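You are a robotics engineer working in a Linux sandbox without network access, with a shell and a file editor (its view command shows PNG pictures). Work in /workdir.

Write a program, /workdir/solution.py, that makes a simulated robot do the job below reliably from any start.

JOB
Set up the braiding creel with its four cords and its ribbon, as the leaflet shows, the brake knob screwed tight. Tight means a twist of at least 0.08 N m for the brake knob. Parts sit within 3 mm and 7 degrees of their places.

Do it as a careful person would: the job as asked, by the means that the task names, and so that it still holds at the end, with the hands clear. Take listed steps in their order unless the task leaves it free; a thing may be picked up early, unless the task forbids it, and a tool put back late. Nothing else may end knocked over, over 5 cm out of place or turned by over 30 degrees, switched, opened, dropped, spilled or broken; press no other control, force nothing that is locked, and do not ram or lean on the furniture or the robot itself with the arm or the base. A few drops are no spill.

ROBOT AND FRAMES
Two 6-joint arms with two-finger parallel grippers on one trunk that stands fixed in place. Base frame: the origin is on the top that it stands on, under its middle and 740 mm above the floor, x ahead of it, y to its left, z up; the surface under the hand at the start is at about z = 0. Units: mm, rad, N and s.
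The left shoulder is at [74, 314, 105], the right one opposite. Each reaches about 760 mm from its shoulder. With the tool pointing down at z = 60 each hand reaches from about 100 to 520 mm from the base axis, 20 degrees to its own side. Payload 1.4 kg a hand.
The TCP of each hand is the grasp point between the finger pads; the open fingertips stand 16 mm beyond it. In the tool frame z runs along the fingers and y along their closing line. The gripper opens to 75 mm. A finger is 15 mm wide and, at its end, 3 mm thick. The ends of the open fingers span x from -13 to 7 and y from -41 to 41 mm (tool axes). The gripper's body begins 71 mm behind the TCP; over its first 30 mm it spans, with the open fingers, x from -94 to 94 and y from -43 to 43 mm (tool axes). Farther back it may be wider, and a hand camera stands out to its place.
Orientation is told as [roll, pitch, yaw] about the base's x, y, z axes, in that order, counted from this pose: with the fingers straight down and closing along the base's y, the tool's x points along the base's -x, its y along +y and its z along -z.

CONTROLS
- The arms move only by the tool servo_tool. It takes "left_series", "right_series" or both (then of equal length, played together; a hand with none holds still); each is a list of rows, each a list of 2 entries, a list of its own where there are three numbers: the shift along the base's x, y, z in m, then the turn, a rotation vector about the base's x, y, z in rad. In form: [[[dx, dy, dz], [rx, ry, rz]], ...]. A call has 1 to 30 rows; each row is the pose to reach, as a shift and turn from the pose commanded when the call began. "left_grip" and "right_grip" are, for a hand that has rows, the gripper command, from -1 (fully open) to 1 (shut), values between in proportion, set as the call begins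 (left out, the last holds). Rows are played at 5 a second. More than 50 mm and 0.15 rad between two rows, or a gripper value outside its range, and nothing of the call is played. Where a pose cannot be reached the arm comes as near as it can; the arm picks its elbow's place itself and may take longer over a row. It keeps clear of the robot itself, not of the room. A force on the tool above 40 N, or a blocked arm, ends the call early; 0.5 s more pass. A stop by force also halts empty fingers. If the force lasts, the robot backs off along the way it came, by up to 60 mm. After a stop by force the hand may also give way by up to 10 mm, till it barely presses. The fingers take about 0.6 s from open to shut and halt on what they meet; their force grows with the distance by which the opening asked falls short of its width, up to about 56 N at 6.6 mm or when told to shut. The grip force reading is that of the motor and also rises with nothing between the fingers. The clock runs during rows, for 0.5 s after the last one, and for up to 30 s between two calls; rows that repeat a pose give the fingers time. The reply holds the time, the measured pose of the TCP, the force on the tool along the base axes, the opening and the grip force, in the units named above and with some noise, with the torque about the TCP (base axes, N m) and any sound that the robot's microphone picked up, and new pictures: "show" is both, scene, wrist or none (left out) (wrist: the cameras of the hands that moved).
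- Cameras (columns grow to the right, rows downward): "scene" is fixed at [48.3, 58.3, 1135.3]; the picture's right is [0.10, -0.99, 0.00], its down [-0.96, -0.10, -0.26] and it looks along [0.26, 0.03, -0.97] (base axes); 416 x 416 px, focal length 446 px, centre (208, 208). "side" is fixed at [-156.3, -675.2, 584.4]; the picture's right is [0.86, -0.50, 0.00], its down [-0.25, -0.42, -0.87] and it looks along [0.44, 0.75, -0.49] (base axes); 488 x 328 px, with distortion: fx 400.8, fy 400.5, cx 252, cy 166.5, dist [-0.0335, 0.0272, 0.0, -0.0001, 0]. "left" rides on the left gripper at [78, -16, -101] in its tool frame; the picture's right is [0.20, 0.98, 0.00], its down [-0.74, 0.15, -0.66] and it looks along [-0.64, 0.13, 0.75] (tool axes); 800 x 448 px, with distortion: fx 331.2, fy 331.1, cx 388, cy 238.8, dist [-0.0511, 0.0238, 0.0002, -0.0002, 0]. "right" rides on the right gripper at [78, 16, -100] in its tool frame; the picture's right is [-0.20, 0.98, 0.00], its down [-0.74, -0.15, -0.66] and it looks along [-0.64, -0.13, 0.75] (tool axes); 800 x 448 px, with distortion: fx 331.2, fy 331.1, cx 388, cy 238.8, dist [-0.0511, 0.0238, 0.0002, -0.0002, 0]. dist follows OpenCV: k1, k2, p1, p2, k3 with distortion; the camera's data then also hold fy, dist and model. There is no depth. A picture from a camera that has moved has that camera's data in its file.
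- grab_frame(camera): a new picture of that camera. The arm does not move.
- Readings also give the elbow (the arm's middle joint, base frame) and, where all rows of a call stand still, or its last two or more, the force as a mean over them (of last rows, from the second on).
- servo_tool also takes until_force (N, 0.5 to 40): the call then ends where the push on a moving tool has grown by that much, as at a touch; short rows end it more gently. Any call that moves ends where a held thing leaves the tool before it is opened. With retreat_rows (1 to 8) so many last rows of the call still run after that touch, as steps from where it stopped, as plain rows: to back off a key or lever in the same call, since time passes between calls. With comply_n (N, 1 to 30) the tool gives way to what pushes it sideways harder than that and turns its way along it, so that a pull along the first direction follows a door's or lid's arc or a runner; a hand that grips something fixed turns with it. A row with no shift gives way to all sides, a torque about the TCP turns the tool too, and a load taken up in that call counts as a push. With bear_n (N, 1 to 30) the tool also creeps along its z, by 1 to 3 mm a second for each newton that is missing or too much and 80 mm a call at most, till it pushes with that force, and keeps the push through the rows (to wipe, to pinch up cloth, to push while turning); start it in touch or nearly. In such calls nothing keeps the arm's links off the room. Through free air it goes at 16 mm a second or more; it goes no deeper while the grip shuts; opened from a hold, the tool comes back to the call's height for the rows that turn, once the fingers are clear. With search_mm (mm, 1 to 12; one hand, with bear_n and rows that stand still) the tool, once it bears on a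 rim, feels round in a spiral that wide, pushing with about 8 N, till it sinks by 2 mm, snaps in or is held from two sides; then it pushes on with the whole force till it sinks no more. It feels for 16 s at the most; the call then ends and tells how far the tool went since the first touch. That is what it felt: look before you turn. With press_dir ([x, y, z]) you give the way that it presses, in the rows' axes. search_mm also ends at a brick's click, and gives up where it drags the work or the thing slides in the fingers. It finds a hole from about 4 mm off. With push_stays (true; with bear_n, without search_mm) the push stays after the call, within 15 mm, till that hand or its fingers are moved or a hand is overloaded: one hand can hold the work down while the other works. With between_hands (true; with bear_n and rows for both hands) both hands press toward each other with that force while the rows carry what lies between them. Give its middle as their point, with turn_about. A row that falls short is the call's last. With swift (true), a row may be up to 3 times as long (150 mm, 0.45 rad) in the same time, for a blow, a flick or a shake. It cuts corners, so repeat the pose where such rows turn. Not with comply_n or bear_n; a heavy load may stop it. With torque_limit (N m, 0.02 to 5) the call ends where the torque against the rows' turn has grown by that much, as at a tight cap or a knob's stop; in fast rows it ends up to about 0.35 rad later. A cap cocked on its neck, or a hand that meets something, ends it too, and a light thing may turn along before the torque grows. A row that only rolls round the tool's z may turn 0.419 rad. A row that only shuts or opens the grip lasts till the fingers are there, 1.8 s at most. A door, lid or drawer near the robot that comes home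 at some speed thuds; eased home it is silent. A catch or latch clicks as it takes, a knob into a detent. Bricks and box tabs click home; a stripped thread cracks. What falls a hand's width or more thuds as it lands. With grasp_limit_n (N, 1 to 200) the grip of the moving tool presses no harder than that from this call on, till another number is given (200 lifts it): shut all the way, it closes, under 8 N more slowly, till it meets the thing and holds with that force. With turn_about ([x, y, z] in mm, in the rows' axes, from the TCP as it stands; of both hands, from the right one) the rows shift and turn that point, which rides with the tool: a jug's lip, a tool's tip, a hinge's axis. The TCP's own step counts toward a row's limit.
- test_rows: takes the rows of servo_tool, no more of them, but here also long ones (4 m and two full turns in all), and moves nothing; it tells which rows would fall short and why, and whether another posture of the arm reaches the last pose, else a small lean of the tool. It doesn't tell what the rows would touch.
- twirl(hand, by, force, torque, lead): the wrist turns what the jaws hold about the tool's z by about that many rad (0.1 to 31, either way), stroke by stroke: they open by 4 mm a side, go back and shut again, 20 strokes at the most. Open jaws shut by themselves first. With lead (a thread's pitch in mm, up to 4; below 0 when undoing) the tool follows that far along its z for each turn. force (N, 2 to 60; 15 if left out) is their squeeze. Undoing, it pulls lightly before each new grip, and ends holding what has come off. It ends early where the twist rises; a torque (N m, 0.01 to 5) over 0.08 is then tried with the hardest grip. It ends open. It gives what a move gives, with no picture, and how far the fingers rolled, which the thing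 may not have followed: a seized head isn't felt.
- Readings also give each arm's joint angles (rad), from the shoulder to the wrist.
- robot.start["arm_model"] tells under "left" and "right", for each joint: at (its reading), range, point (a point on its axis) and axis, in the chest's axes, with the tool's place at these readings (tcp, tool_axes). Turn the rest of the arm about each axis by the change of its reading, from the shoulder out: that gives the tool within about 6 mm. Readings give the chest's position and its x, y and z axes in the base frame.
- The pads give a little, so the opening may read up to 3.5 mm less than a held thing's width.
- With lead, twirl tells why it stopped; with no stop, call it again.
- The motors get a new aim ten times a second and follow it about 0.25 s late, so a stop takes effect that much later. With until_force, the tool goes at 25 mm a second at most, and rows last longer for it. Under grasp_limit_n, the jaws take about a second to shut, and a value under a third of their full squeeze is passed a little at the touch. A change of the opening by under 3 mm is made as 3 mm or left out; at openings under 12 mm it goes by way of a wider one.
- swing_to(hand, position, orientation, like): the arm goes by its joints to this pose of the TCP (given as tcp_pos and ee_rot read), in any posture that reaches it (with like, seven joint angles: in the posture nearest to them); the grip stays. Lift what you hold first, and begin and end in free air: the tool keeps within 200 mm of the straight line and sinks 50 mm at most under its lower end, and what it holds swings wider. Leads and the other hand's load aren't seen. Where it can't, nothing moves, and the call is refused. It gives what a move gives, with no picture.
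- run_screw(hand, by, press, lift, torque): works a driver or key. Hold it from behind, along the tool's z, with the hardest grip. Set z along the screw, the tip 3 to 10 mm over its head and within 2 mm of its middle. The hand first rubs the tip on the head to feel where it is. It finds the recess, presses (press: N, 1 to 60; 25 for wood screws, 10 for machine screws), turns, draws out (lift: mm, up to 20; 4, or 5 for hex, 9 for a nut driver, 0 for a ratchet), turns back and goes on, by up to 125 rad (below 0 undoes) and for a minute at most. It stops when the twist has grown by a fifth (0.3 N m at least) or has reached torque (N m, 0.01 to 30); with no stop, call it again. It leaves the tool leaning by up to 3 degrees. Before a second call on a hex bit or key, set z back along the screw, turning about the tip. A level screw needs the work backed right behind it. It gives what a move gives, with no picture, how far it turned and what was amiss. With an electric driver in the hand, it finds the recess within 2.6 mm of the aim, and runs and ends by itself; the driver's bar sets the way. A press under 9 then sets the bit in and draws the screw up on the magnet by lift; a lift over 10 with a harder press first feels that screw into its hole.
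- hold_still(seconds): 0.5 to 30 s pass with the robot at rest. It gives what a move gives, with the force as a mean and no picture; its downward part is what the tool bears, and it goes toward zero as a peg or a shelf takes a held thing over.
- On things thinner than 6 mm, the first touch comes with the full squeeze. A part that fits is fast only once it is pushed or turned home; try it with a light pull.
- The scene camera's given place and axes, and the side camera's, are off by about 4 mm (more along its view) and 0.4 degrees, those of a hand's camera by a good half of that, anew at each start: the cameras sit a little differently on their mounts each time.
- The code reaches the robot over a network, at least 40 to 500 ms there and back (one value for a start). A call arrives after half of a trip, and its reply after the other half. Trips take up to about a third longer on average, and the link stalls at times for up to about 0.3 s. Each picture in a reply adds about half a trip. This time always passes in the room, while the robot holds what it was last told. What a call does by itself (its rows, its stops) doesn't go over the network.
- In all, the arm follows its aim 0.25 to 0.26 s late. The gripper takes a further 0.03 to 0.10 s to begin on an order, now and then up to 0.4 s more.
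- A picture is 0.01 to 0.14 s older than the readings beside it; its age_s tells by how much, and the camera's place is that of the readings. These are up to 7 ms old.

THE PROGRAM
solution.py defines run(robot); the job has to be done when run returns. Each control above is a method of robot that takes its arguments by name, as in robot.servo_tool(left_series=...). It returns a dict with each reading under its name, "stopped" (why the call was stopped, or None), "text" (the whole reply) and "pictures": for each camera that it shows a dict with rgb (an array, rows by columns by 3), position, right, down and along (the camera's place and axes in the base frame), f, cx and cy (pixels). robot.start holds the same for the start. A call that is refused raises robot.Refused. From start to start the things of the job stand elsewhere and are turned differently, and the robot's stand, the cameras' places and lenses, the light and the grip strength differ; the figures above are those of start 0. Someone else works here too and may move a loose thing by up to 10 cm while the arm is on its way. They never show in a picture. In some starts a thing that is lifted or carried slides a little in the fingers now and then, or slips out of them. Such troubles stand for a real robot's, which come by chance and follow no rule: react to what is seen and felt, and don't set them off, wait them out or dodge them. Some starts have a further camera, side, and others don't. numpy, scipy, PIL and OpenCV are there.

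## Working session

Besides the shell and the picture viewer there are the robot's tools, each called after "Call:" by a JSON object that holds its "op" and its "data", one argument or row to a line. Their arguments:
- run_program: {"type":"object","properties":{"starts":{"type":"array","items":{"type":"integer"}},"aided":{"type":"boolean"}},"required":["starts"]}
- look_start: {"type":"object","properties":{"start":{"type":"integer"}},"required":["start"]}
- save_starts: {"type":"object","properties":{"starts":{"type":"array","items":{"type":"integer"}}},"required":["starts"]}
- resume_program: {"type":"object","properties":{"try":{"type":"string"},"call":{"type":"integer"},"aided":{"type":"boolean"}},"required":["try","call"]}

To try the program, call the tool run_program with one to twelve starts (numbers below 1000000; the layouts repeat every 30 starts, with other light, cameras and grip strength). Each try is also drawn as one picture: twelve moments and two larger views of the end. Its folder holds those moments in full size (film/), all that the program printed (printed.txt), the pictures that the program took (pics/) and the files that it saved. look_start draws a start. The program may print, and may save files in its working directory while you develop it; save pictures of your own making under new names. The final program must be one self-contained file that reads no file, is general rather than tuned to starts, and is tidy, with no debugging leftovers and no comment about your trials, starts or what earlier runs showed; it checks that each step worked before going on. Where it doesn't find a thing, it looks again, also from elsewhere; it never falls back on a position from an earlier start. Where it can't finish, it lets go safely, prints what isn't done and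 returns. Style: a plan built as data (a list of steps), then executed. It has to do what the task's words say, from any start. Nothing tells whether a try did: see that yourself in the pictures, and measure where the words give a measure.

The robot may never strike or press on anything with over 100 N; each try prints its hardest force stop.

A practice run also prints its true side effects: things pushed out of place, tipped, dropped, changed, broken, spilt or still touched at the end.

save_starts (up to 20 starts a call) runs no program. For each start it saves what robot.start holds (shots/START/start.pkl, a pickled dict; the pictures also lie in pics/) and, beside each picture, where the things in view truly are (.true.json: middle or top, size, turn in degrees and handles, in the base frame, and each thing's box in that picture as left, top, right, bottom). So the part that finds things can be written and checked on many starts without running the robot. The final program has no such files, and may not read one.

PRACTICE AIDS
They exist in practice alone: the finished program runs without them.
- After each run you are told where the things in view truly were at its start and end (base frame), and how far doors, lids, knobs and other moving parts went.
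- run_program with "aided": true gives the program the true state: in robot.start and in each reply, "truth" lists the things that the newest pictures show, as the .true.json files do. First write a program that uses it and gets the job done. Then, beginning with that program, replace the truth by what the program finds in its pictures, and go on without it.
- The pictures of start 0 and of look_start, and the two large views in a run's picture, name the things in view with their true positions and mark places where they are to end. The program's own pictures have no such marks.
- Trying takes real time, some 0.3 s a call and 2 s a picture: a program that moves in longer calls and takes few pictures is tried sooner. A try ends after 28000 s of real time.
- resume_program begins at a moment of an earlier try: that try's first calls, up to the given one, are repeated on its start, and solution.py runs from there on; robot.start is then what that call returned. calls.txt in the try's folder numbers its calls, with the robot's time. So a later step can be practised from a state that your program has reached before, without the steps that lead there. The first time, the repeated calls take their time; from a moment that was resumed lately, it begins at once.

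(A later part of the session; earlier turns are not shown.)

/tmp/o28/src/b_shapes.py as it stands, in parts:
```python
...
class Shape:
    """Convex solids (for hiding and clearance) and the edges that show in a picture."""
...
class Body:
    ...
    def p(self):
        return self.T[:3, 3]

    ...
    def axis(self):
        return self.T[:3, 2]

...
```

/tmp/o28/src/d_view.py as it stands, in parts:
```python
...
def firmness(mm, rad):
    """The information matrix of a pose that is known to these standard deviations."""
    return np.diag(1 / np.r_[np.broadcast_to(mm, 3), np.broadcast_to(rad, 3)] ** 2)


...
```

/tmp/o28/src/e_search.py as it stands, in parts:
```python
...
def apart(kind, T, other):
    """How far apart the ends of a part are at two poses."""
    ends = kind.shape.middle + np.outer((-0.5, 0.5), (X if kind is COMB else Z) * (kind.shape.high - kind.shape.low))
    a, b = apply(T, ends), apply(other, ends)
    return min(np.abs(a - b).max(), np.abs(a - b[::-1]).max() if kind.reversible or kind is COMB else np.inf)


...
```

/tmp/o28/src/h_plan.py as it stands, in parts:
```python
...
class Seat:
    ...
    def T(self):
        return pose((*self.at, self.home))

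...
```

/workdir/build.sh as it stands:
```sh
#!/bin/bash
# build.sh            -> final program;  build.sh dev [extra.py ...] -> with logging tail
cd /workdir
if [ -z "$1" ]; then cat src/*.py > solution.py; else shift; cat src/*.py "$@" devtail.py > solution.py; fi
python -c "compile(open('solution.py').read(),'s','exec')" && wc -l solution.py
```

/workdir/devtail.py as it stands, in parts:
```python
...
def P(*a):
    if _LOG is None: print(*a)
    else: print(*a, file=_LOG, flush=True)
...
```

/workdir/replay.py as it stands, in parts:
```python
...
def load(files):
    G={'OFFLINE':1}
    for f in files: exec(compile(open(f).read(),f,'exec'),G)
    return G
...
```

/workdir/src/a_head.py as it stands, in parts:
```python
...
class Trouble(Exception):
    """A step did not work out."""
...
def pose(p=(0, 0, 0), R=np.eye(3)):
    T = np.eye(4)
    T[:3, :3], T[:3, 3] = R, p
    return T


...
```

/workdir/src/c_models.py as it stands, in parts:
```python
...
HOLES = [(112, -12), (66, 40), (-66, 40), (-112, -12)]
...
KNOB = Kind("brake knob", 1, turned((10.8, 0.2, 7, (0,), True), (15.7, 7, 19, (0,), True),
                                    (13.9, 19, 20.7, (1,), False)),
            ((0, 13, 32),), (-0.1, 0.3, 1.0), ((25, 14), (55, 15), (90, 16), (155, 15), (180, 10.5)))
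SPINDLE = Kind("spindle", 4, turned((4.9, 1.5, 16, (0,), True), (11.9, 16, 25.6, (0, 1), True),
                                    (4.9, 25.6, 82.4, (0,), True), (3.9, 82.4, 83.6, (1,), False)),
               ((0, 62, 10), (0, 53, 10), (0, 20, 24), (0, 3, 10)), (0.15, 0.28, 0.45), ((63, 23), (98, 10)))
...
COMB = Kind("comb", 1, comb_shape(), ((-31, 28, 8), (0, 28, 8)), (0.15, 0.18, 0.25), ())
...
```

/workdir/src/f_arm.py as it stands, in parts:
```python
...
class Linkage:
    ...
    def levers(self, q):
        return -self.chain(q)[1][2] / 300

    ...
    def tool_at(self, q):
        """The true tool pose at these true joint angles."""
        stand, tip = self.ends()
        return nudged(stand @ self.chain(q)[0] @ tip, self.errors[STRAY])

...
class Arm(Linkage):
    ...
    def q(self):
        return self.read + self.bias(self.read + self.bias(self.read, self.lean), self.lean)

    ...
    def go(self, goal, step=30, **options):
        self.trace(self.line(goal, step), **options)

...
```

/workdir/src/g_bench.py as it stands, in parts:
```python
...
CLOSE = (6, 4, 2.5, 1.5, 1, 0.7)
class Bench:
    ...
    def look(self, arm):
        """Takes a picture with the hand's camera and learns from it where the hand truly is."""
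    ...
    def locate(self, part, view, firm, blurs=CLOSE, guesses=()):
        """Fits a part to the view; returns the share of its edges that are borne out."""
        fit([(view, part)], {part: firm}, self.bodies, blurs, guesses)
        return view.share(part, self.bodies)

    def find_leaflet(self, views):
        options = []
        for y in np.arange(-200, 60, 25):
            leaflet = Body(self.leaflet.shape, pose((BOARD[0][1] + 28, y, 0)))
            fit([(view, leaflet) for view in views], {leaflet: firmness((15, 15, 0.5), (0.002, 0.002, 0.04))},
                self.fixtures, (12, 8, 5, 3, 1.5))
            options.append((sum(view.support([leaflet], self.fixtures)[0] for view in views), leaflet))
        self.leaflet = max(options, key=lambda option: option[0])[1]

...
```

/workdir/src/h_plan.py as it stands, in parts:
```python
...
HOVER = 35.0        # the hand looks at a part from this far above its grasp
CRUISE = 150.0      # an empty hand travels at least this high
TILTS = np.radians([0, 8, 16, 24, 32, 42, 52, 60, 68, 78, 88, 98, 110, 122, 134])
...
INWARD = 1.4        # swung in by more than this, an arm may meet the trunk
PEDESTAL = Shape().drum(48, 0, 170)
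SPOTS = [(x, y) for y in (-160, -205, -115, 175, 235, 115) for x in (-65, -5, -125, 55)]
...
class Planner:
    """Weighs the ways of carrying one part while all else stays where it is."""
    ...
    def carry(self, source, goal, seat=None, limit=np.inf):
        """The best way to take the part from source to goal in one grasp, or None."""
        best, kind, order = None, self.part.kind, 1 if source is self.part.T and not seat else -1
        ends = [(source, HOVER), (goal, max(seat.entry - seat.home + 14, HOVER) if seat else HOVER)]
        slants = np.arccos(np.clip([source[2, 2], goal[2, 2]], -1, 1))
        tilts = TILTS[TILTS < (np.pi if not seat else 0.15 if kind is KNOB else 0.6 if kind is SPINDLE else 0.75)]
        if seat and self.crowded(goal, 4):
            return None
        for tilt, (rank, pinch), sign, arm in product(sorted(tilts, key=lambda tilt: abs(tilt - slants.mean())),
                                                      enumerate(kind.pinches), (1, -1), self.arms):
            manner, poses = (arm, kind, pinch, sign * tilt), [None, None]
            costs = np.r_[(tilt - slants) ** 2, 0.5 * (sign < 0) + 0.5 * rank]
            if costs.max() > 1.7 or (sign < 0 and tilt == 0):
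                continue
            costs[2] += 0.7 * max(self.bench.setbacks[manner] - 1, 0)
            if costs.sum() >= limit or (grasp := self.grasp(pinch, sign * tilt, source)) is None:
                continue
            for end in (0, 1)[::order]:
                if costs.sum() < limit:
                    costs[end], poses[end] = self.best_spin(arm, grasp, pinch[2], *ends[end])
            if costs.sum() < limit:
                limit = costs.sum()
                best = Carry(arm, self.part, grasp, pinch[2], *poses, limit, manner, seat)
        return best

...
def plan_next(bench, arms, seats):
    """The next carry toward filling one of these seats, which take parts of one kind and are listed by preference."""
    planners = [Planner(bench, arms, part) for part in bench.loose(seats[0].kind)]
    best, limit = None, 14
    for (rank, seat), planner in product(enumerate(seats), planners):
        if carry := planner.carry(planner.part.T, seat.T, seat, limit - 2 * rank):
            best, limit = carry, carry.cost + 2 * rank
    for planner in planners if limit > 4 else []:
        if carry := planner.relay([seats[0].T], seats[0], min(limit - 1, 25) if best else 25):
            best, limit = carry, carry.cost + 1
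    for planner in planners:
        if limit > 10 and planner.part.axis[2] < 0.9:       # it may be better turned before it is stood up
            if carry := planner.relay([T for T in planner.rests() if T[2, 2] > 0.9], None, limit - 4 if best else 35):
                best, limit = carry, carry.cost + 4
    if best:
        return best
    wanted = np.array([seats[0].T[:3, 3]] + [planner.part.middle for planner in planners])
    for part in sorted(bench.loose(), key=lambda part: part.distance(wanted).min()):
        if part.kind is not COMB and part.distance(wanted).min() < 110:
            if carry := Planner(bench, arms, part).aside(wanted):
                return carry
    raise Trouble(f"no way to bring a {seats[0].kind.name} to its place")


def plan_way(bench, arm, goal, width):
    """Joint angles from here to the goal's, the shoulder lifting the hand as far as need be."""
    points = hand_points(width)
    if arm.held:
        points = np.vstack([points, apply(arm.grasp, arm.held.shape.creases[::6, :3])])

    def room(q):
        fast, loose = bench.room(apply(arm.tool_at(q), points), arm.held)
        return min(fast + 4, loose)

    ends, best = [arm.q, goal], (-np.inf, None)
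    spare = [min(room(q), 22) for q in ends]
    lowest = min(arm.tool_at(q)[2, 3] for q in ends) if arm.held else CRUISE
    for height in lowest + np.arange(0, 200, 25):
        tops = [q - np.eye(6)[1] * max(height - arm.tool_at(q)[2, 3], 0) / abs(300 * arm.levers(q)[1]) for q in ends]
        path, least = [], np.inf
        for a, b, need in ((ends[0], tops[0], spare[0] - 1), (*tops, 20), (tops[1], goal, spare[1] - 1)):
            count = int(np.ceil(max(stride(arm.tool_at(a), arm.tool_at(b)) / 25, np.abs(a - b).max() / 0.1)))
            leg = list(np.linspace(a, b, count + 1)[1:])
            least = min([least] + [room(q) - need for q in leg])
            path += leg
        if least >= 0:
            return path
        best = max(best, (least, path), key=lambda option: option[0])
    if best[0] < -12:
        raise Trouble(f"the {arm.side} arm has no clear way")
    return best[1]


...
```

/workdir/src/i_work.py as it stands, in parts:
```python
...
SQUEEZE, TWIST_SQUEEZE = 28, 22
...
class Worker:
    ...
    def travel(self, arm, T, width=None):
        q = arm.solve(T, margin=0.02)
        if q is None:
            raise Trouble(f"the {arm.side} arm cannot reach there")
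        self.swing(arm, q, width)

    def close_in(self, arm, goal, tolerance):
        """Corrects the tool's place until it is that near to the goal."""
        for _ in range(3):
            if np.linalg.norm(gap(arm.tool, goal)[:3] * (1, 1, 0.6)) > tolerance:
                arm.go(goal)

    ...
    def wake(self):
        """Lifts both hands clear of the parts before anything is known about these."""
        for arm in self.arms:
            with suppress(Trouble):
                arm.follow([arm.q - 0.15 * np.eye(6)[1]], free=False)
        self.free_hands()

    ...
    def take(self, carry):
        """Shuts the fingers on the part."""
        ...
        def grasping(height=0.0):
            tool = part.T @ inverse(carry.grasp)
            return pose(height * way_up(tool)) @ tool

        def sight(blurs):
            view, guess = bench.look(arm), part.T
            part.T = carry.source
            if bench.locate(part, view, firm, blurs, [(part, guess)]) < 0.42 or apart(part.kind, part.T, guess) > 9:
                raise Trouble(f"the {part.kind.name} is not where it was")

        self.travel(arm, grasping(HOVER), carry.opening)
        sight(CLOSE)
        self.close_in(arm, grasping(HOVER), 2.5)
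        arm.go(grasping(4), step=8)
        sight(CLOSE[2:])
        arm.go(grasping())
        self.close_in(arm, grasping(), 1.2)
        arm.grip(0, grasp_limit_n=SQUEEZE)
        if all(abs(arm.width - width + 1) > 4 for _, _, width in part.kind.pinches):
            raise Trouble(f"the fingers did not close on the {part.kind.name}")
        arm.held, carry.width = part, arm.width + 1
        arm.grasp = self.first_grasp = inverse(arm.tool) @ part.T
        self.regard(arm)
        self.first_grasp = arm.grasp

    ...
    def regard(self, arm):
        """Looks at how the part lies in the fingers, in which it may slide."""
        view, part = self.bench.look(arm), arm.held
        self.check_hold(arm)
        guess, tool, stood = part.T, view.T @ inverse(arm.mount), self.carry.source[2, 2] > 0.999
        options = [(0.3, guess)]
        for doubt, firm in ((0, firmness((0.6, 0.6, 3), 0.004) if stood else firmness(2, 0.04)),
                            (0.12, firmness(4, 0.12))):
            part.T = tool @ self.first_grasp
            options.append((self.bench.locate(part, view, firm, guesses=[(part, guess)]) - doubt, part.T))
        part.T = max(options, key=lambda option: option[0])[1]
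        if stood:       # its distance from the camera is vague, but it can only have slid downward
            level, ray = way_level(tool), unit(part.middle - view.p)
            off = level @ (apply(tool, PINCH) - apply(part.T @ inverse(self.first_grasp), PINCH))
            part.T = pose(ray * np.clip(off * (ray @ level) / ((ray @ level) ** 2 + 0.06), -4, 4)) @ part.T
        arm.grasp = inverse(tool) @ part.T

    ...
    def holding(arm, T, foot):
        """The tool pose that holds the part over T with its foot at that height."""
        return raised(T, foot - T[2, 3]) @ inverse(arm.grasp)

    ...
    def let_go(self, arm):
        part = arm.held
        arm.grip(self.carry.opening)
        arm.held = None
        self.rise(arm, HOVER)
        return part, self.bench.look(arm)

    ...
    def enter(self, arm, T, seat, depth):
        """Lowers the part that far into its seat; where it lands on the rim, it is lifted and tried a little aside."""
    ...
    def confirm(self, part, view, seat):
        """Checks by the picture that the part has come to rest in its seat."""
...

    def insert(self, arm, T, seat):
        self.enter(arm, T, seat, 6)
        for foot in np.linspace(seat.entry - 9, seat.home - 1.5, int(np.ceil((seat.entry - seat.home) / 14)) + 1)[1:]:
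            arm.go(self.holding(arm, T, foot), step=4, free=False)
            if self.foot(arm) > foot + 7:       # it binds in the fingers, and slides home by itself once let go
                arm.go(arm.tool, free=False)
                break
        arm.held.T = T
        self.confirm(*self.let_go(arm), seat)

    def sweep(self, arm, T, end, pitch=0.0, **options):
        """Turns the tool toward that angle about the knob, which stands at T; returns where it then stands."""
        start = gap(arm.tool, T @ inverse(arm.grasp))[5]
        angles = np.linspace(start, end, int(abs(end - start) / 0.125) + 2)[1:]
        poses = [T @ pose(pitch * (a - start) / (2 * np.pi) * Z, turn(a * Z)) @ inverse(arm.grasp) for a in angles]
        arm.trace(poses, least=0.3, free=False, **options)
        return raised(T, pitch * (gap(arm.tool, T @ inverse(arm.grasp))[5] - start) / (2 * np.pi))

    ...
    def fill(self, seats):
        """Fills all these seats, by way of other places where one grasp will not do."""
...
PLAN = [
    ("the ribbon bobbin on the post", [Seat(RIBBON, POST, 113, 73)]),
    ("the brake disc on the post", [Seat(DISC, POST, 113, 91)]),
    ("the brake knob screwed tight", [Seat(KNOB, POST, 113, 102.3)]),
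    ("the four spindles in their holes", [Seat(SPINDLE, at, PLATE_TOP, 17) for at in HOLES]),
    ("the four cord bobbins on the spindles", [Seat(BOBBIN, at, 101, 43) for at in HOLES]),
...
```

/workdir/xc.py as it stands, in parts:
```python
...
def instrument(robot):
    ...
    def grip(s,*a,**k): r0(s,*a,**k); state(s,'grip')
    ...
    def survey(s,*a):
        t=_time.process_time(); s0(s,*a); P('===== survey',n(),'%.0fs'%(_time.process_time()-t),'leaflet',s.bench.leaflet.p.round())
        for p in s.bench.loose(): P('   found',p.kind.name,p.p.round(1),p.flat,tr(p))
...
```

```bash
cd /workdir && python - <<'E'
s=open('src/h_plan.py').read()
old=s[s.index("        tilts = TILTS[TILTS <"):s.index("        if seat and self.crowded")]
s=s.replace(old,"        tilts = TILTS[TILTS < (np.pi if not seat else 0.15 if kind is KNOB else 0.6)]\n")
s=s.replace("if costs.max() > 1.7 or (sign < 0 and tilt == 0):","if costs.max() > 1.7 or (sign < 0 and (seat or tilt == 0)):")
s=s.replace("""    for (rank, seat), planner in product(enumerate(seats), planners):
        if carry := planner.carry(planner.part.T, seat.T, seat, limit - 2 * rank):
""","""    standing = [planner for planner in planners if planner.part.axis[2] > 0.993 or planner.part.kind is COMB]
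    for (rank, seat), planner in product(enumerate(seats), standing):
        if carry := planner.carry(planner.part.T, seat.T, seat, limit - 2 * rank):
""")
old=s[s.index("    ends, best = [arm.q, goal]"):s.index("        path, least = [], np.inf")]
new='''    def lifted(q, height):
        lift = max(height - arm.tool_at(q)[2, 3], 0) / abs(300 * arm.levers(q)[1])
        return q - np.eye(6)[1] * min(lift, max(q[1] - LEANT_BACK, 0))

    ends, best = [arm.q, goal], (-np.inf, None)
    spare = [min(room(q), 22) for q in ends]
    lowest = min(arm.tool_at(q)[2, 3] for q in ends) if arm.held else CRUISE
    for extra in range(0, 200, 25):
        tops = [lifted(q, lowest + extra) for q in ends]
'''
s=s.replace(old,new)
s=s.replace("best = max(best, (least, path), key=lambda option: option[0])","best = max(best, (least - 0.01 * extra, path), key=lambda option: option[0])")
s=s.replace("PEDESTAL = Shape()","LEANT_BACK = -0.85  # and so may one whose shoulder leans back farther than this\nPEDESTAL = Shape()")
open('src/h_plan.py','w').write(s)

s=open('src/i_work.py').read()
old=s[s.index("        def sight(blurs):"):s.index("        arm.go(grasping())\n")]
new='''        def sight():
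            view, guess = bench.look(arm), part.T
            share = bench.relocate(part, view, carry.source, [(0, firm, CLOSE[3:]), (0.03, firm, CLOSE)])
            if share < 0.42 or apart(part.kind, part.T, guess) > 9:
                raise Trouble(f"the {part.kind.name} is not where it was")

        self.travel(arm, grasping(HOVER), carry.opening)
        sight()
        self.close_in(arm, grasping(HOVER), 2.5)
        arm.go(grasping(4), step=8)
        sight()
'''
s=s.replace(old,new)
old=s[s.index("        options = [(0.3, guess)]"):s.index("        if stood:       #")]
new='''        firm = firmness((0.6, 0.6, 3), 0.004) if stood else firmness(2, 0.04)
        ways = [(0, firm, CLOSE[3:]), (0.03, firm, CLOSE), (0.12, firmness(4, 0.12), CLOSE)]
        if self.bench.relocate(part, view, tool @ self.first_grasp, ways) < 0.3:
            part.T = guess
'''
s=s.replace(old,new)
old=s[s.index("    def insert(self"):s.index("    def sweep(self")]
new='''    def press_home(self, arm, T, seat):
        """Pushes a spindle down until it sinks no more: let go any higher, it would rebound out of its hole."""
        for depth in (5, 8):
            before = self.foot(arm)
            arm.go(self.holding(arm, T, seat.home - depth), step=3, free=False)
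            if self.foot(arm) > before - 0.7:
                break
        if self.foot(arm) > seat.home + 2.8:
            raise Trouble(f"the {seat.kind.name} binds in its hole")

    def insert(self, arm, T, seat):
        self.enter(arm, T, seat, 6)
        for foot in np.linspace(seat.entry - 9, seat.home - 1.5, int(np.ceil((seat.entry - seat.home) / 14)) + 1)[1:]:
            arm.go(self.holding(arm, T, foot), step=4, free=False)
            if self.foot(arm) > foot + 7:       # it binds in the fingers, and slides home by itself once let go
                arm.go(arm.tool, free=False)
                break
        if seat.kind is SPINDLE:
            self.press_home(arm, T, seat)
        arm.held.T = T
        self.confirm(*self.let_go(arm), seat)

'''
s=s.replace(old,new)
open('src/i_work.py','w').write(s)

s=open('src/g_bench.py').read()
old=s[s.index("    def find_leaflet(self"):][:30]
new='''    def relocate(self, part, view, expected, ways):
        """Fits a part in several ways, each a handicap, a firmness and blurs; keeps the best and returns its share."""
        guess, options = part.T, []
        for handicap, firm, blurs in ways:
            part.T = expected
            options.append((self.locate(part, view, firm, blurs, [(part, guess)]) - handicap, part.T))
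        share, part.T = max(options, key=lambda option: option[0])
        return share

'''
s=s.replace(old,new+old)
open('src/g_bench.py','w').write(s)
E
cat > fs.py <<'E'
# estimated foot of a spindle before release against the truth
import pickle,glob,re,sys,numpy as np
E=[]
for d in sorted(glob.glob('/workdir/runs/0[2-9]*')):
    if d.split('/')[-1][:3]<sys.argv[1]: continue
    try: L=pickle.load(open(d+'/log.pkl','rb')); T=open(d+'/dev.txt').read().replace('np.float64','')
    except Exception: continue
    on=False; last=None
    for l in T.split('\n'):
        if l.startswith('=== entered'): on='spindle' in l
        if l.startswith('===== '): on=False
        m=re.match(r'\s+#(\d+) (?:miss|slide) \[([^\]]*)\] F \[([^\]]*)\].* \[([^\]]*)\]$',l)
        if on and m: last=m
        if on and ' grip ' in l and last:
            i=int(last.group(1)); p=[float(x) for x in last.group(4).split()]; b=[t for t in L[i][2]['truth'] if t['name']=='creel base']
            if b and len(p)==3:
                k=min([t for t in L[i][2]['truth'] if 'spindle' in t['name']],key=lambda t:np.hypot(t['centre'][0]-b[0]['centre'][0]-p[0],t['centre'][1]-b[0]['centre'][1]-p[1]))
                E.append((p[2]-17,k['centre'][2]-59,k['tilt'],float(last.group(3).split(',')[2])))
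            on=False; last=None
E=np.array(E); np.set_printoptions(precision=1,suppress=True,linewidth=200)
print(len(E),'est at home',np.percentile(E[E[:,1]==0,0],[0,5,50,95,100]),'force',np.percentile(E[:,3],[0,5,50,95,100]),'not home',E[E[:,1]>0].tolist())
E
python fs.py 028
```

```text
50 est at home [-1.1 -0.9  0.   1.4  1.7] force [-1.1  0.2  3.4  5.7  6.7] not home [[79.2, 31.0, 98.0, -1.1], [1.5, 2.0, 0.0, 0.6], [3.8000000000000007, 3.0, 5.0, 4.5], [0.8999999999999986, 1.0, 3.0, 3.7], [0.1999999999999993, 1.0, 1.0, 0.2], [2.1000000000000014, 2.0, 1.0, 1.0]]
```

```bash
cd /workdir && cat > xs2.py <<'E'

def main(robot):
    instrument(robot)
    w=Worker(robot,[s for _,ss in PLAN for s in ss]); w.wake(); w.survey()
    k0=int(robot.start['left_tcp_pos'][0]*10); rng=np.random.default_rng(k0)
    w.fill(PLAN[3][1]); seat=PLAN[4][1][k0%4]
    w.fill([seat])
    part=[p for p in w.bench.parts if p.seat is seat][0]; part.seat=None
    c=Planner(w.bench,w.arms,part).carry(part.T,seat.T,seat); w.take(c); arm=c.arm; T0=arm.tool
    B0=[t for t in robot.start['truth'] if t['name']=='creel base'][0]['centre']
    def sp():
        b=[t for t in robot.truth if t['name']=='creel base'][0]['centre']
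        S=[np.r_[min((np.subtract(t['centre'],b)[:2]-h for h in HOLES),key=np.linalg.norm),t['centre'][2]-59,t['tilt']] for t in robot.truth if t['name']=='creel spindle']
        t=min([t for t in robot.truth if t['name']=='cord bobbin'],key=lambda t:np.hypot(t['centre'][0]-b[0]-seat.T[0,3],t['centre'][1]-b[1]-seat.T[1,3]))
        return np.r_[np.abs(S).max(axis=0),np.subtract(b,B0)[:2],t['centre'][2]-68,min(t['tilt'],180-t['tilt'])].astype(int)
    def bad(s): return max(s[:2])>3 or s[2]>2 or max(abs(s[4:6]))>2
    for h,N in ((2,6),(6,6),(15,6),(30,5)):
        for k in range(N):
            arm.go(pose(h*Z)@T0,step=4,free=False); s0=sp()
            arm.grip(60); s1=sp(); P('CYC drop',h,k,s0,'->',s1)
            if bad(s1): print('event',h,k,s0,s1); return
            arm.go(T0,free=False); w.close_in(arm,T0,1.5); arm.grip(0,grasp_limit_n=SQUEEZE)
    arm.go(pose(68*Z)@T0,step=4,free=False)
    for k in range(45):
        a=rng.uniform(0,6.3); off=np.array([np.cos(a),np.sin(a),0])*rng.uniform(1,4.5)
        for h in (64,60): arm.go(pose(off+h*Z)@T0,step=4)
        arm.go(pose(off+49*Z)@T0,step=3,free=False); s0=sp(); F=arm.reply[arm.side+'_contact_force']
        arm.go(pose(off+68*Z)@T0,step=8,free=False); s1=sp(); P('CYC poke',k,off.round(1),s0,F,'->',s1)
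        if bad(s0) or bad(s1): print('event poke',k,s0,s1); return
    print('no event')
E
./build.sh dev xc.py xs2.py
```

```text
1941 solution.py
```

Call:
{"op": "run_program", "data": {
  "starts": [0,11,12,31],
  "aided": true
}}

```text
start 0: the program ran to its end; ended at 713 s after 450 calls; force stops 0; side effects: cr bobbin is still touched; picture: runs/033_start0/film.png
truly, at the start (base frame, mm): creel base middle [390.0, 160.0, 61.0], turned 0.0 degrees; creel spindle middle [448.0, 512.0, 51.0], turned -178.0 degrees; cord bobbin middle [518.0, 498.0, 34.0], turned 35.0 degrees; creel spindle middle [513.0, 261.0, 51.0], turned 5.0 degrees; cord bobbin middle [319.0, 451.0, 34.0], turned 63.0 degrees; creel spindle middle [531.0, 390.0, 51.0], turned 6.0 degrees; cord bobbin middle [252.0, 353.0, 34.0], turned -113.0 degrees; creel spindle middle [500.0, 300.0, 52.0], turned -90.0 degrees; cord bobbin middle [352.0, 329.0, 34.0], turned -115.0 degrees; ribbon bobbin middle [377.0, -237.0, 18.0], turned 137.0 degrees; brake disc middle [343.0, -316.0, 15.0], turned -96.0 degrees; guide comb middle [460.0, -175.0, 36.0], turned -90.0 degrees; brake knob middle [526.0, -189.0, 20.0], turned 92.0 degrees; napkin middle [325.0, 663.0, 19.0], its own corners [[330.0, 776.0, 1.0], [367.0, 684.0, 1.0], [285.0, 569.0, 1.0], [240.0, 722.0, 1.0]], 33% lying open; blue work board middle [390.0, 100.0, 13.0], turned -90.0 degrees
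truly, at the end (base frame, mm): creel base middle [390.0, 160.0, 61.0], turned 0.0 degrees; creel spindle middle [324.0, 200.0, 59.0], turned 133.0 degrees; cord bobbin middle [518.0, 498.0, 34.0], turned 35.0 degrees; creel spindle middle [456.0, 200.0, 59.0], turned -6.0 degrees; cord bobbin middle [319.0, 451.0, 34.0], turned 63.0 degrees; creel spindle middle [278.0, 148.0, 59.0], turned -38.0 degrees; cord bobbin middle [252.0, 353.0, 34.0], turned -113.0 degrees; creel spindle middle [502.0, 148.0, 59.0], turned -106.0 degrees; cord bobbin middle [320.0, 200.0, 139.0], turned -136.0 degrees; ribbon bobbin middle [377.0, -237.0, 18.0], turned 136.0 degrees; brake disc middle [343.0, -316.0, 15.0], turned -96.0 degrees; guide comb middle [460.0, -175.0, 36.0], turned -90.0 degrees; brake knob middle [526.0, -189.0, 20.0], turned 92.0 degrees; blue work board middle [390.0, 100.0, 13.0], turned -90.0 degrees; leaflet middle [674.0, 98.0, 133.0], turned -90.0 degrees
no event

start 11: the program ran to its end; ended at 774 s after 442 calls; force stops 0; side effects: cr bobbin is still touched; picture: runs/033_start11/film.png
truly, at the start (base frame, mm): creel base middle [390.0, 110.0, 61.0], turned 0.0 degrees; creel spindle middle [430.0, 310.0, 52.0], turned -90.0 degrees; cord bobbin middle [483.0, 439.0, 34.0], turned -26.0 degrees; creel spindle middle [533.0, 232.0, 51.0], turned 106.0 degrees; cord bobbin middle [275.0, 390.0, 34.0], turned -65.0 degrees; creel spindle middle [537.0, 331.0, 51.0], turned -154.0 degrees; cord bobbin middle [258.0, 230.0, 34.0], turned 117.0 degrees; creel spindle middle [499.0, -68.0, 51.0], turned 41.0 degrees; cord bobbin middle [352.0, 245.0, 34.0], turned -163.0 degrees; ribbon bobbin middle [362.0, -356.0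, 18.0], turned 119.0 degrees; brake disc middle [471.0, -384.0, 15.0], turned -126.0 degrees; guide comb middle [460.0, -225.0, 36.0], turned -90.0 degrees; brake knob middle [421.0, -263.0, 20.0], turned 101.0 degrees; blue work board middle [390.0, 50.0, 13.0], turned -90.0 degrees; napkin middle [325.0, 613.0, 19.0], its own corners [[330.0, 726.0, 1.0], [367.0, 634.0, 1.0], [285.0, 519.0, 1.0], [240.0, 672.0, 1.0]], 33% lying open; leaflet middle [674.0, -57.0, 133.0], turned -91.0 degrees
truly, at the end (base frame, mm): creel base middle [390.0, 110.0, 61.0], turned 0.0 degrees; creel spindle middle [456.0, 150.0, 59.0], turned -101.0 degrees; cord bobbin middle [325.0, 154.0, 139.0], turned -51.0 degrees; creel spindle middle [324.0, 150.0, 59.0], turned 115.0 degrees; cord bobbin middle [275.0, 390.0, 34.0], turned -65.0 degrees; creel spindle middle [503.0, 98.0, 59.0], turned 172.0 degrees; cord bobbin middle [258.0, 230.0, 34.0], turned 117.0 degrees; creel spindle middle [279.0, 98.0, 59.0], turned 73.0 degrees; cord bobbin middle [352.0, 245.0, 34.0], turned -163.0 degrees; ribbon bobbin middle [362.0, -356.0, 18.0], turned 119.0 degrees; brake disc middle [471.0, -384.0, 15.0], turned -126.0 degrees; guide comb middle [460.0, -225.0, 36.0], turned -90.0 degrees; brake knob middle [421.0, -263.0, 20.0], turned 101.0 degrees; blue work board middle [390.0, 50.0, 13.0], turned -90.0 degrees; purple work board middle [550.0, 115.0, -182.0], turned -90.0 degrees; leaflet middle [674.0, -57.0, 133.0], turned -91.0 degrees
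no event

start 12: the program ran to its end; ended at 786 s after 435 calls; force stops 0; side effects: cr bobbin is still touched; picture: runs/033_start12/film.png
truly, at the start (base frame, mm): creel base middle [340.0, 160.0, 61.0], turned 0.0 degrees; creel spindle middle [496.0, 407.0, 51.0], turned -20.0 degrees; cord bobbin middle [417.0, 502.0, 34.0], turned -98.0 degrees; creel spindle middle [313.0, 64.0, 51.0], turned 83.0 degrees; cord bobbin middle [243.0, 463.0, 34.0], turned -55.0 degrees; creel spindle middle [478.0, 520.0, 51.0], turned 20.0 degrees; cord bobbin middle [321.0, 418.0, 34.0], turned 8.0 degrees; creel spindle middle [483.0, 295.0, 51.0], turned -27.0 degrees; cord bobbin middle [265.0, 302.0, 34.0], turned -93.0 degrees; ribbon bobbin middle [344.0, -177.0, 18.0], turned -126.0 degrees; brake disc middle [242.0, -256.0, 15.0], turned -71.0 degrees; guide comb middle [410.0, -175.0, 36.0], turned -90.0 degrees; brake knob middle [322.0, -252.0, 20.0], turned -89.0 degrees; napkin middle [275.0, 663.0, 19.0], its own corners [[280.0, 776.0, 1.0], [317.0, 684.0, 1.0], [235.0, 569.0, 1.0], [190.0, 722.0, 1.0]], 33% lying open; blue work board middle [340.0, 100.0, 13.0], turned -90.0 degrees
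truly, at the end (base frame, mm): creel base middle [340.0, 160.0, 61.0], turned 0.0 degrees; creel spindle middle [274.0, 200.0, 59.0], turned -68.0 degrees; cord bobbin middle [225.0, 151.0, 137.0], turned -154.0 degrees; creel spindle middle [452.0, 148.0, 59.0], turned 113.0 degrees; cord bobbin middle [243.0, 463.0, 34.0], turned -55.0 degrees; creel spindle middle [228.0, 148.0, 59.0], turned -163.0 degrees; cord bobbin middle [321.0, 418.0, 34.0], turned 8.0 degrees; creel spindle middle [406.0, 200.0, 59.0], turned -45.0 degrees; cord bobbin middle [265.0, 302.0, 34.0], turned -93.0 degrees; ribbon bobbin middle [344.0, -177.0, 18.0], turned -126.0 degrees; brake disc middle [242.0, -256.0, 15.0], turned -71.0 degrees; guide comb middle [410.0, -175.0, 36.0], turned -90.0 degrees; brake knob middle [322.0, -252.0, 20.0], turned -89.0 degrees; blue work board middle [340.0, 100.0, 13.0], turned -90.0 degrees; leaflet middle [617.0, 106.0, 133.0], turned -91.0 degrees; purple work board middle [500.0, 165.0, -182.0], turned -90.0 degrees
no event

start 31: the program ran to its end; ended at 827 s after 441 calls; force stops 0; side effects: cr bobbin is still touched; picture: runs/033_start31/film.png
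truly, at the start (base frame, mm): creel base middle [340.0, 160.0, 61.0], turned 0.0 degrees; creel spindle middle [380.0, 360.0, 52.0], turned -90.0 degrees; cord bobbin middle [412.0, 479.0, 34.0], turned 107.0 degrees; creel spindle middle [379.0, 268.0, 51.0], turned -69.0 degrees; cord bobbin middle [204.0, 355.0, 34.0], turned 113.0 degrees; creel spindle middle [481.0, 446.0, 51.0], turned 150.0 degrees; cord bobbin middle [278.0, 449.0, 34.0], turned -174.0 degrees; creel spindle middle [360.0, 42.0, 51.0], turned 120.0 degrees; cord bobbin middle [295.0, 300.0, 34.0], turned -90.0 degrees; ribbon bobbin middle [452.0, -292.0, 18.0], turned -42.0 degrees; brake disc middle [242.0, -262.0, 15.0], turned 12.0 degrees; guide comb middle [410.0, -175.0, 36.0], turned -90.0 degrees; brake knob middle [303.0, -311.0, 20.0], turned -46.0 degrees; napkin middle [275.0, 663.0, 19.0], its own corners [[280.0, 776.0, 1.0], [317.0, 684.0, 1.0], [235.0, 569.0, 1.0], [190.0, 722.0, 1.0]], 33% lying open; blue work board middle [340.0, 100.0, 13.0], turned -90.0 degrees; leaflet middle [622.0, 85.0, 133.0], turned -87.0 degrees
truly, at the end (base frame, mm): creel base middle [340.0, 160.0, 61.0], turned 0.0 degrees; creel spindle middle [452.0, 148.0, 59.0], turned -119.0 degrees; cord bobbin middle [412.0, 479.0, 34.0], turned 107.0 degrees; creel spindle middle [274.0, 200.0, 59.0], turned -100.0 degrees; cord bobbin middle [204.0, 355.0, 34.0], turned 113.0 degrees; creel spindle middle [228.0, 148.0, 59.0], turned 164.0 degrees; cord bobbin middle [278.0, 449.0, 34.0], turned -174.0 degrees; creel spindle middle [407.0, 200.0, 59.0], turned 149.0 degrees; cord bobbin middle [231.0, 152.0, 132.0], turned -147.0 degrees; ribbon bobbin middle [452.0, -292.0, 18.0], turned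 -42.0 degrees; brake disc middle [242.0, -262.0, 15.0], turned 12.0 degrees; guide comb middle [410.0, -175.0, 36.0], turned -90.0 degrees; brake knob middle [303.0, -311.0, 20.0], turned -46.0 degrees; blue work board middle [340.0, 100.0, 13.0], turned -90.0 degrees; leaflet middle [622.0, 85.0, 133.0], turned -87.0 degrees; purple work board middle [500.0, 165.0, -182.0], turned -90.0 degrees
no event
```

```bash
cd /workdir && for d in runs/02[4-9]* runs/03[01]*; do awk -v d=$(basename $d) '/^===== #/{s=$0} /TROUBLE/ && (/left the tool/ || /is not where/){gsub(/ +/," ",s); print d, substr(s,7,44), "|", substr($0,15,60)}' $d/dev.txt; done 2>/dev/null | cut -c1-150
```

```text
025_start31 #33 ribbon bobbin R t32 p56 r-48/-1 c1.5 [ 1 | #35 the ribbon bobbin is not where it was
028_start37 #39 ribbon bobbin R t32 p56 r-51/-2 c1.5 [ - | #42 the ribbon bobbin is not where it was
028_start43 #361 spindle L t122 p10 r-34/31 c11.4 [121 9 | #370 the spindle is not where it was
028_start43 #412 spindle L t122 p10 r-34/31 c11.4 [121 9 | #422 the spindle is not where it was
028_start43 #464 spindle L t122 p10 r-36/31 c11.4 [123 9 | #473 the spindle is not where it was
028_start43 #515 spindle L t122 p10 r-36/31 c11.4 [123 9 | #523 the spindle is not where it was
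028_start47 #377 cord bobbin L t8 p44 r5/-5 c0.0 [ 21 25 | #387 the left arm was stopped: stopped in row 4 (left hand):
028_start52 #45 ribbon bobbin R t42 p56 r-21/22 c3.4 [ 1 | #57 the ribbon bobbin is not where it was
028_start52 #295 brake knob L t8 p32 r-2/6 c0.5 [ -4 -15 | #399 the left arm was stopped: stopped in row 8 (left hand):
028_start52 #442 brake knob L t8 p32 r6/6 c0.9 [ 0 15 10 | #459 the left arm was stopped: stopped in row 7 (left hand):
028_start52 #595 spindle L t110 p10 r-6/-105 c10.6 [148  | #606 the spindle is not where it was
028_start52 #648 spindle L t110 p10 r-5/-104 c10.7 [148  | #656 the spindle is not where it was
030_start69 #232 brake knob R t0 p32 r19/-2 c3.6 [ 56 -4 | #245 the right arm was stopped: stopped in row 23 (right han
030_start73 #129 brake knob R t8 p32 r0/-32 c4.4 [ 119 - | #140 the right arm was stopped: stopped in row 5 (right hand
030_start73 #178 brake knob R t8 p32 r6/-32 c4.1 [ 123 - | #181 the brake knob is not where it was
030_start73 #592 cord bobbin L t42 p44 r-11/-3 c2.4 [162 | #605 the left arm was stopped: stopped in row 1 (left hand):
030_start80 #156 brake knob R t8 p32 r-3/2 c2.9 [ 89 -47 | #159 the brake knob is not where it was
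030_start93 #427 cord bobbin L t24 p44 r0/-17 c0.4 [-95  | #430 the cord bobbin is not where it was
031_start103 #179 brake knob L t8 p32 r-2/-2 c1.4 [ -6 -1 | #193 the left arm was stopped: stopped in row 5 (left hand):
031_start104 #106 brake knob R t24 p32 r21/9 c3.1 [ 28 -3 | #118 the right arm was stopped: stopped in row 4 (right hand
031_start112 #89 brake disc R t8 p38 r5/12 c3.8 [ -76 -39 | #92 the brake disc is not where it was
031_start112 #367 spindle L t110 p10 r-5/-105 c11.3 [147  | #372 the spindle is not where it was
031_start97 #128 brake knob R t0 p32 r-3/-20 c2.8 [ -65  | #131 the brake knob is not where it was
```

```bash
cd /workdir; ls; cat build.sh; wc -l src/*; ls runs 2>/dev/null | tail -5
```

```text
ba.py
ba2.py
bak
build.sh
cal.pkl
cal2.pkl
collect.py
collect2.py
dev.py
devtail.py
e1.py
e10.py
e2.py
e3.py
e4.py
e5.py
e6.py
e7.py
e8.py
e9.py
fs.py
g.pkl
ins.py
jolt.py
kn.py
last.sh
mk9.py
mkstate.py
montage.py
moved.py
pics
plot.py
rel.py
replay.py
runs
seg.sh
shots
show.py
solution.py
src
start0
state.py
t1.py
t10.py
t11.py
t12.py
t13.py
t14.py
t15.py
t16.py
t17.py
t18.py
t19.py
t2.py
t20.py
t21.py
t22.py
t23.py
t24.py
t25.py
t26.py
t27.py
t28.py
t29.py
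t3.py
t30.py
t31.py
t32.py
t33.py
t34.py
t35.py
t36.py
t37.py
t38.py
t39.py
t4.py
t40.py
t41.py
t42.py
t43.py
t44.py
t5.py
t6.py
t7.py
t8.py
t9.py
tc.py
tr.py
tt.py
v
vlib.py
xc.py
xinj.py
xlib.py
xs1.py
xs2.py
#!/bin/bash
# build.sh            -> final program;  build.sh dev [extra.py ...] -> with logging tail
cd /workdir
if [ -z "$1" ]; then cat src/*.py > solution.py; else shift; cat src/*.py "$@" devtail.py > solution.py; fi
python -c "compile(open('solution.py').read(),'s','exec')" && wc -l solution.py
   91 src/a_head.py
  137 src/b_shapes.py
  146 src/c_models.py
  193 src/d_view.py
  204 src/e_search.py
  245 src/f_arm.py
  126 src/g_bench.py
  269 src/h_plan.py
  384 src/i_work.py
 1795 total
032_start31
033_start0
033_start11
033_start12
033_start31
```

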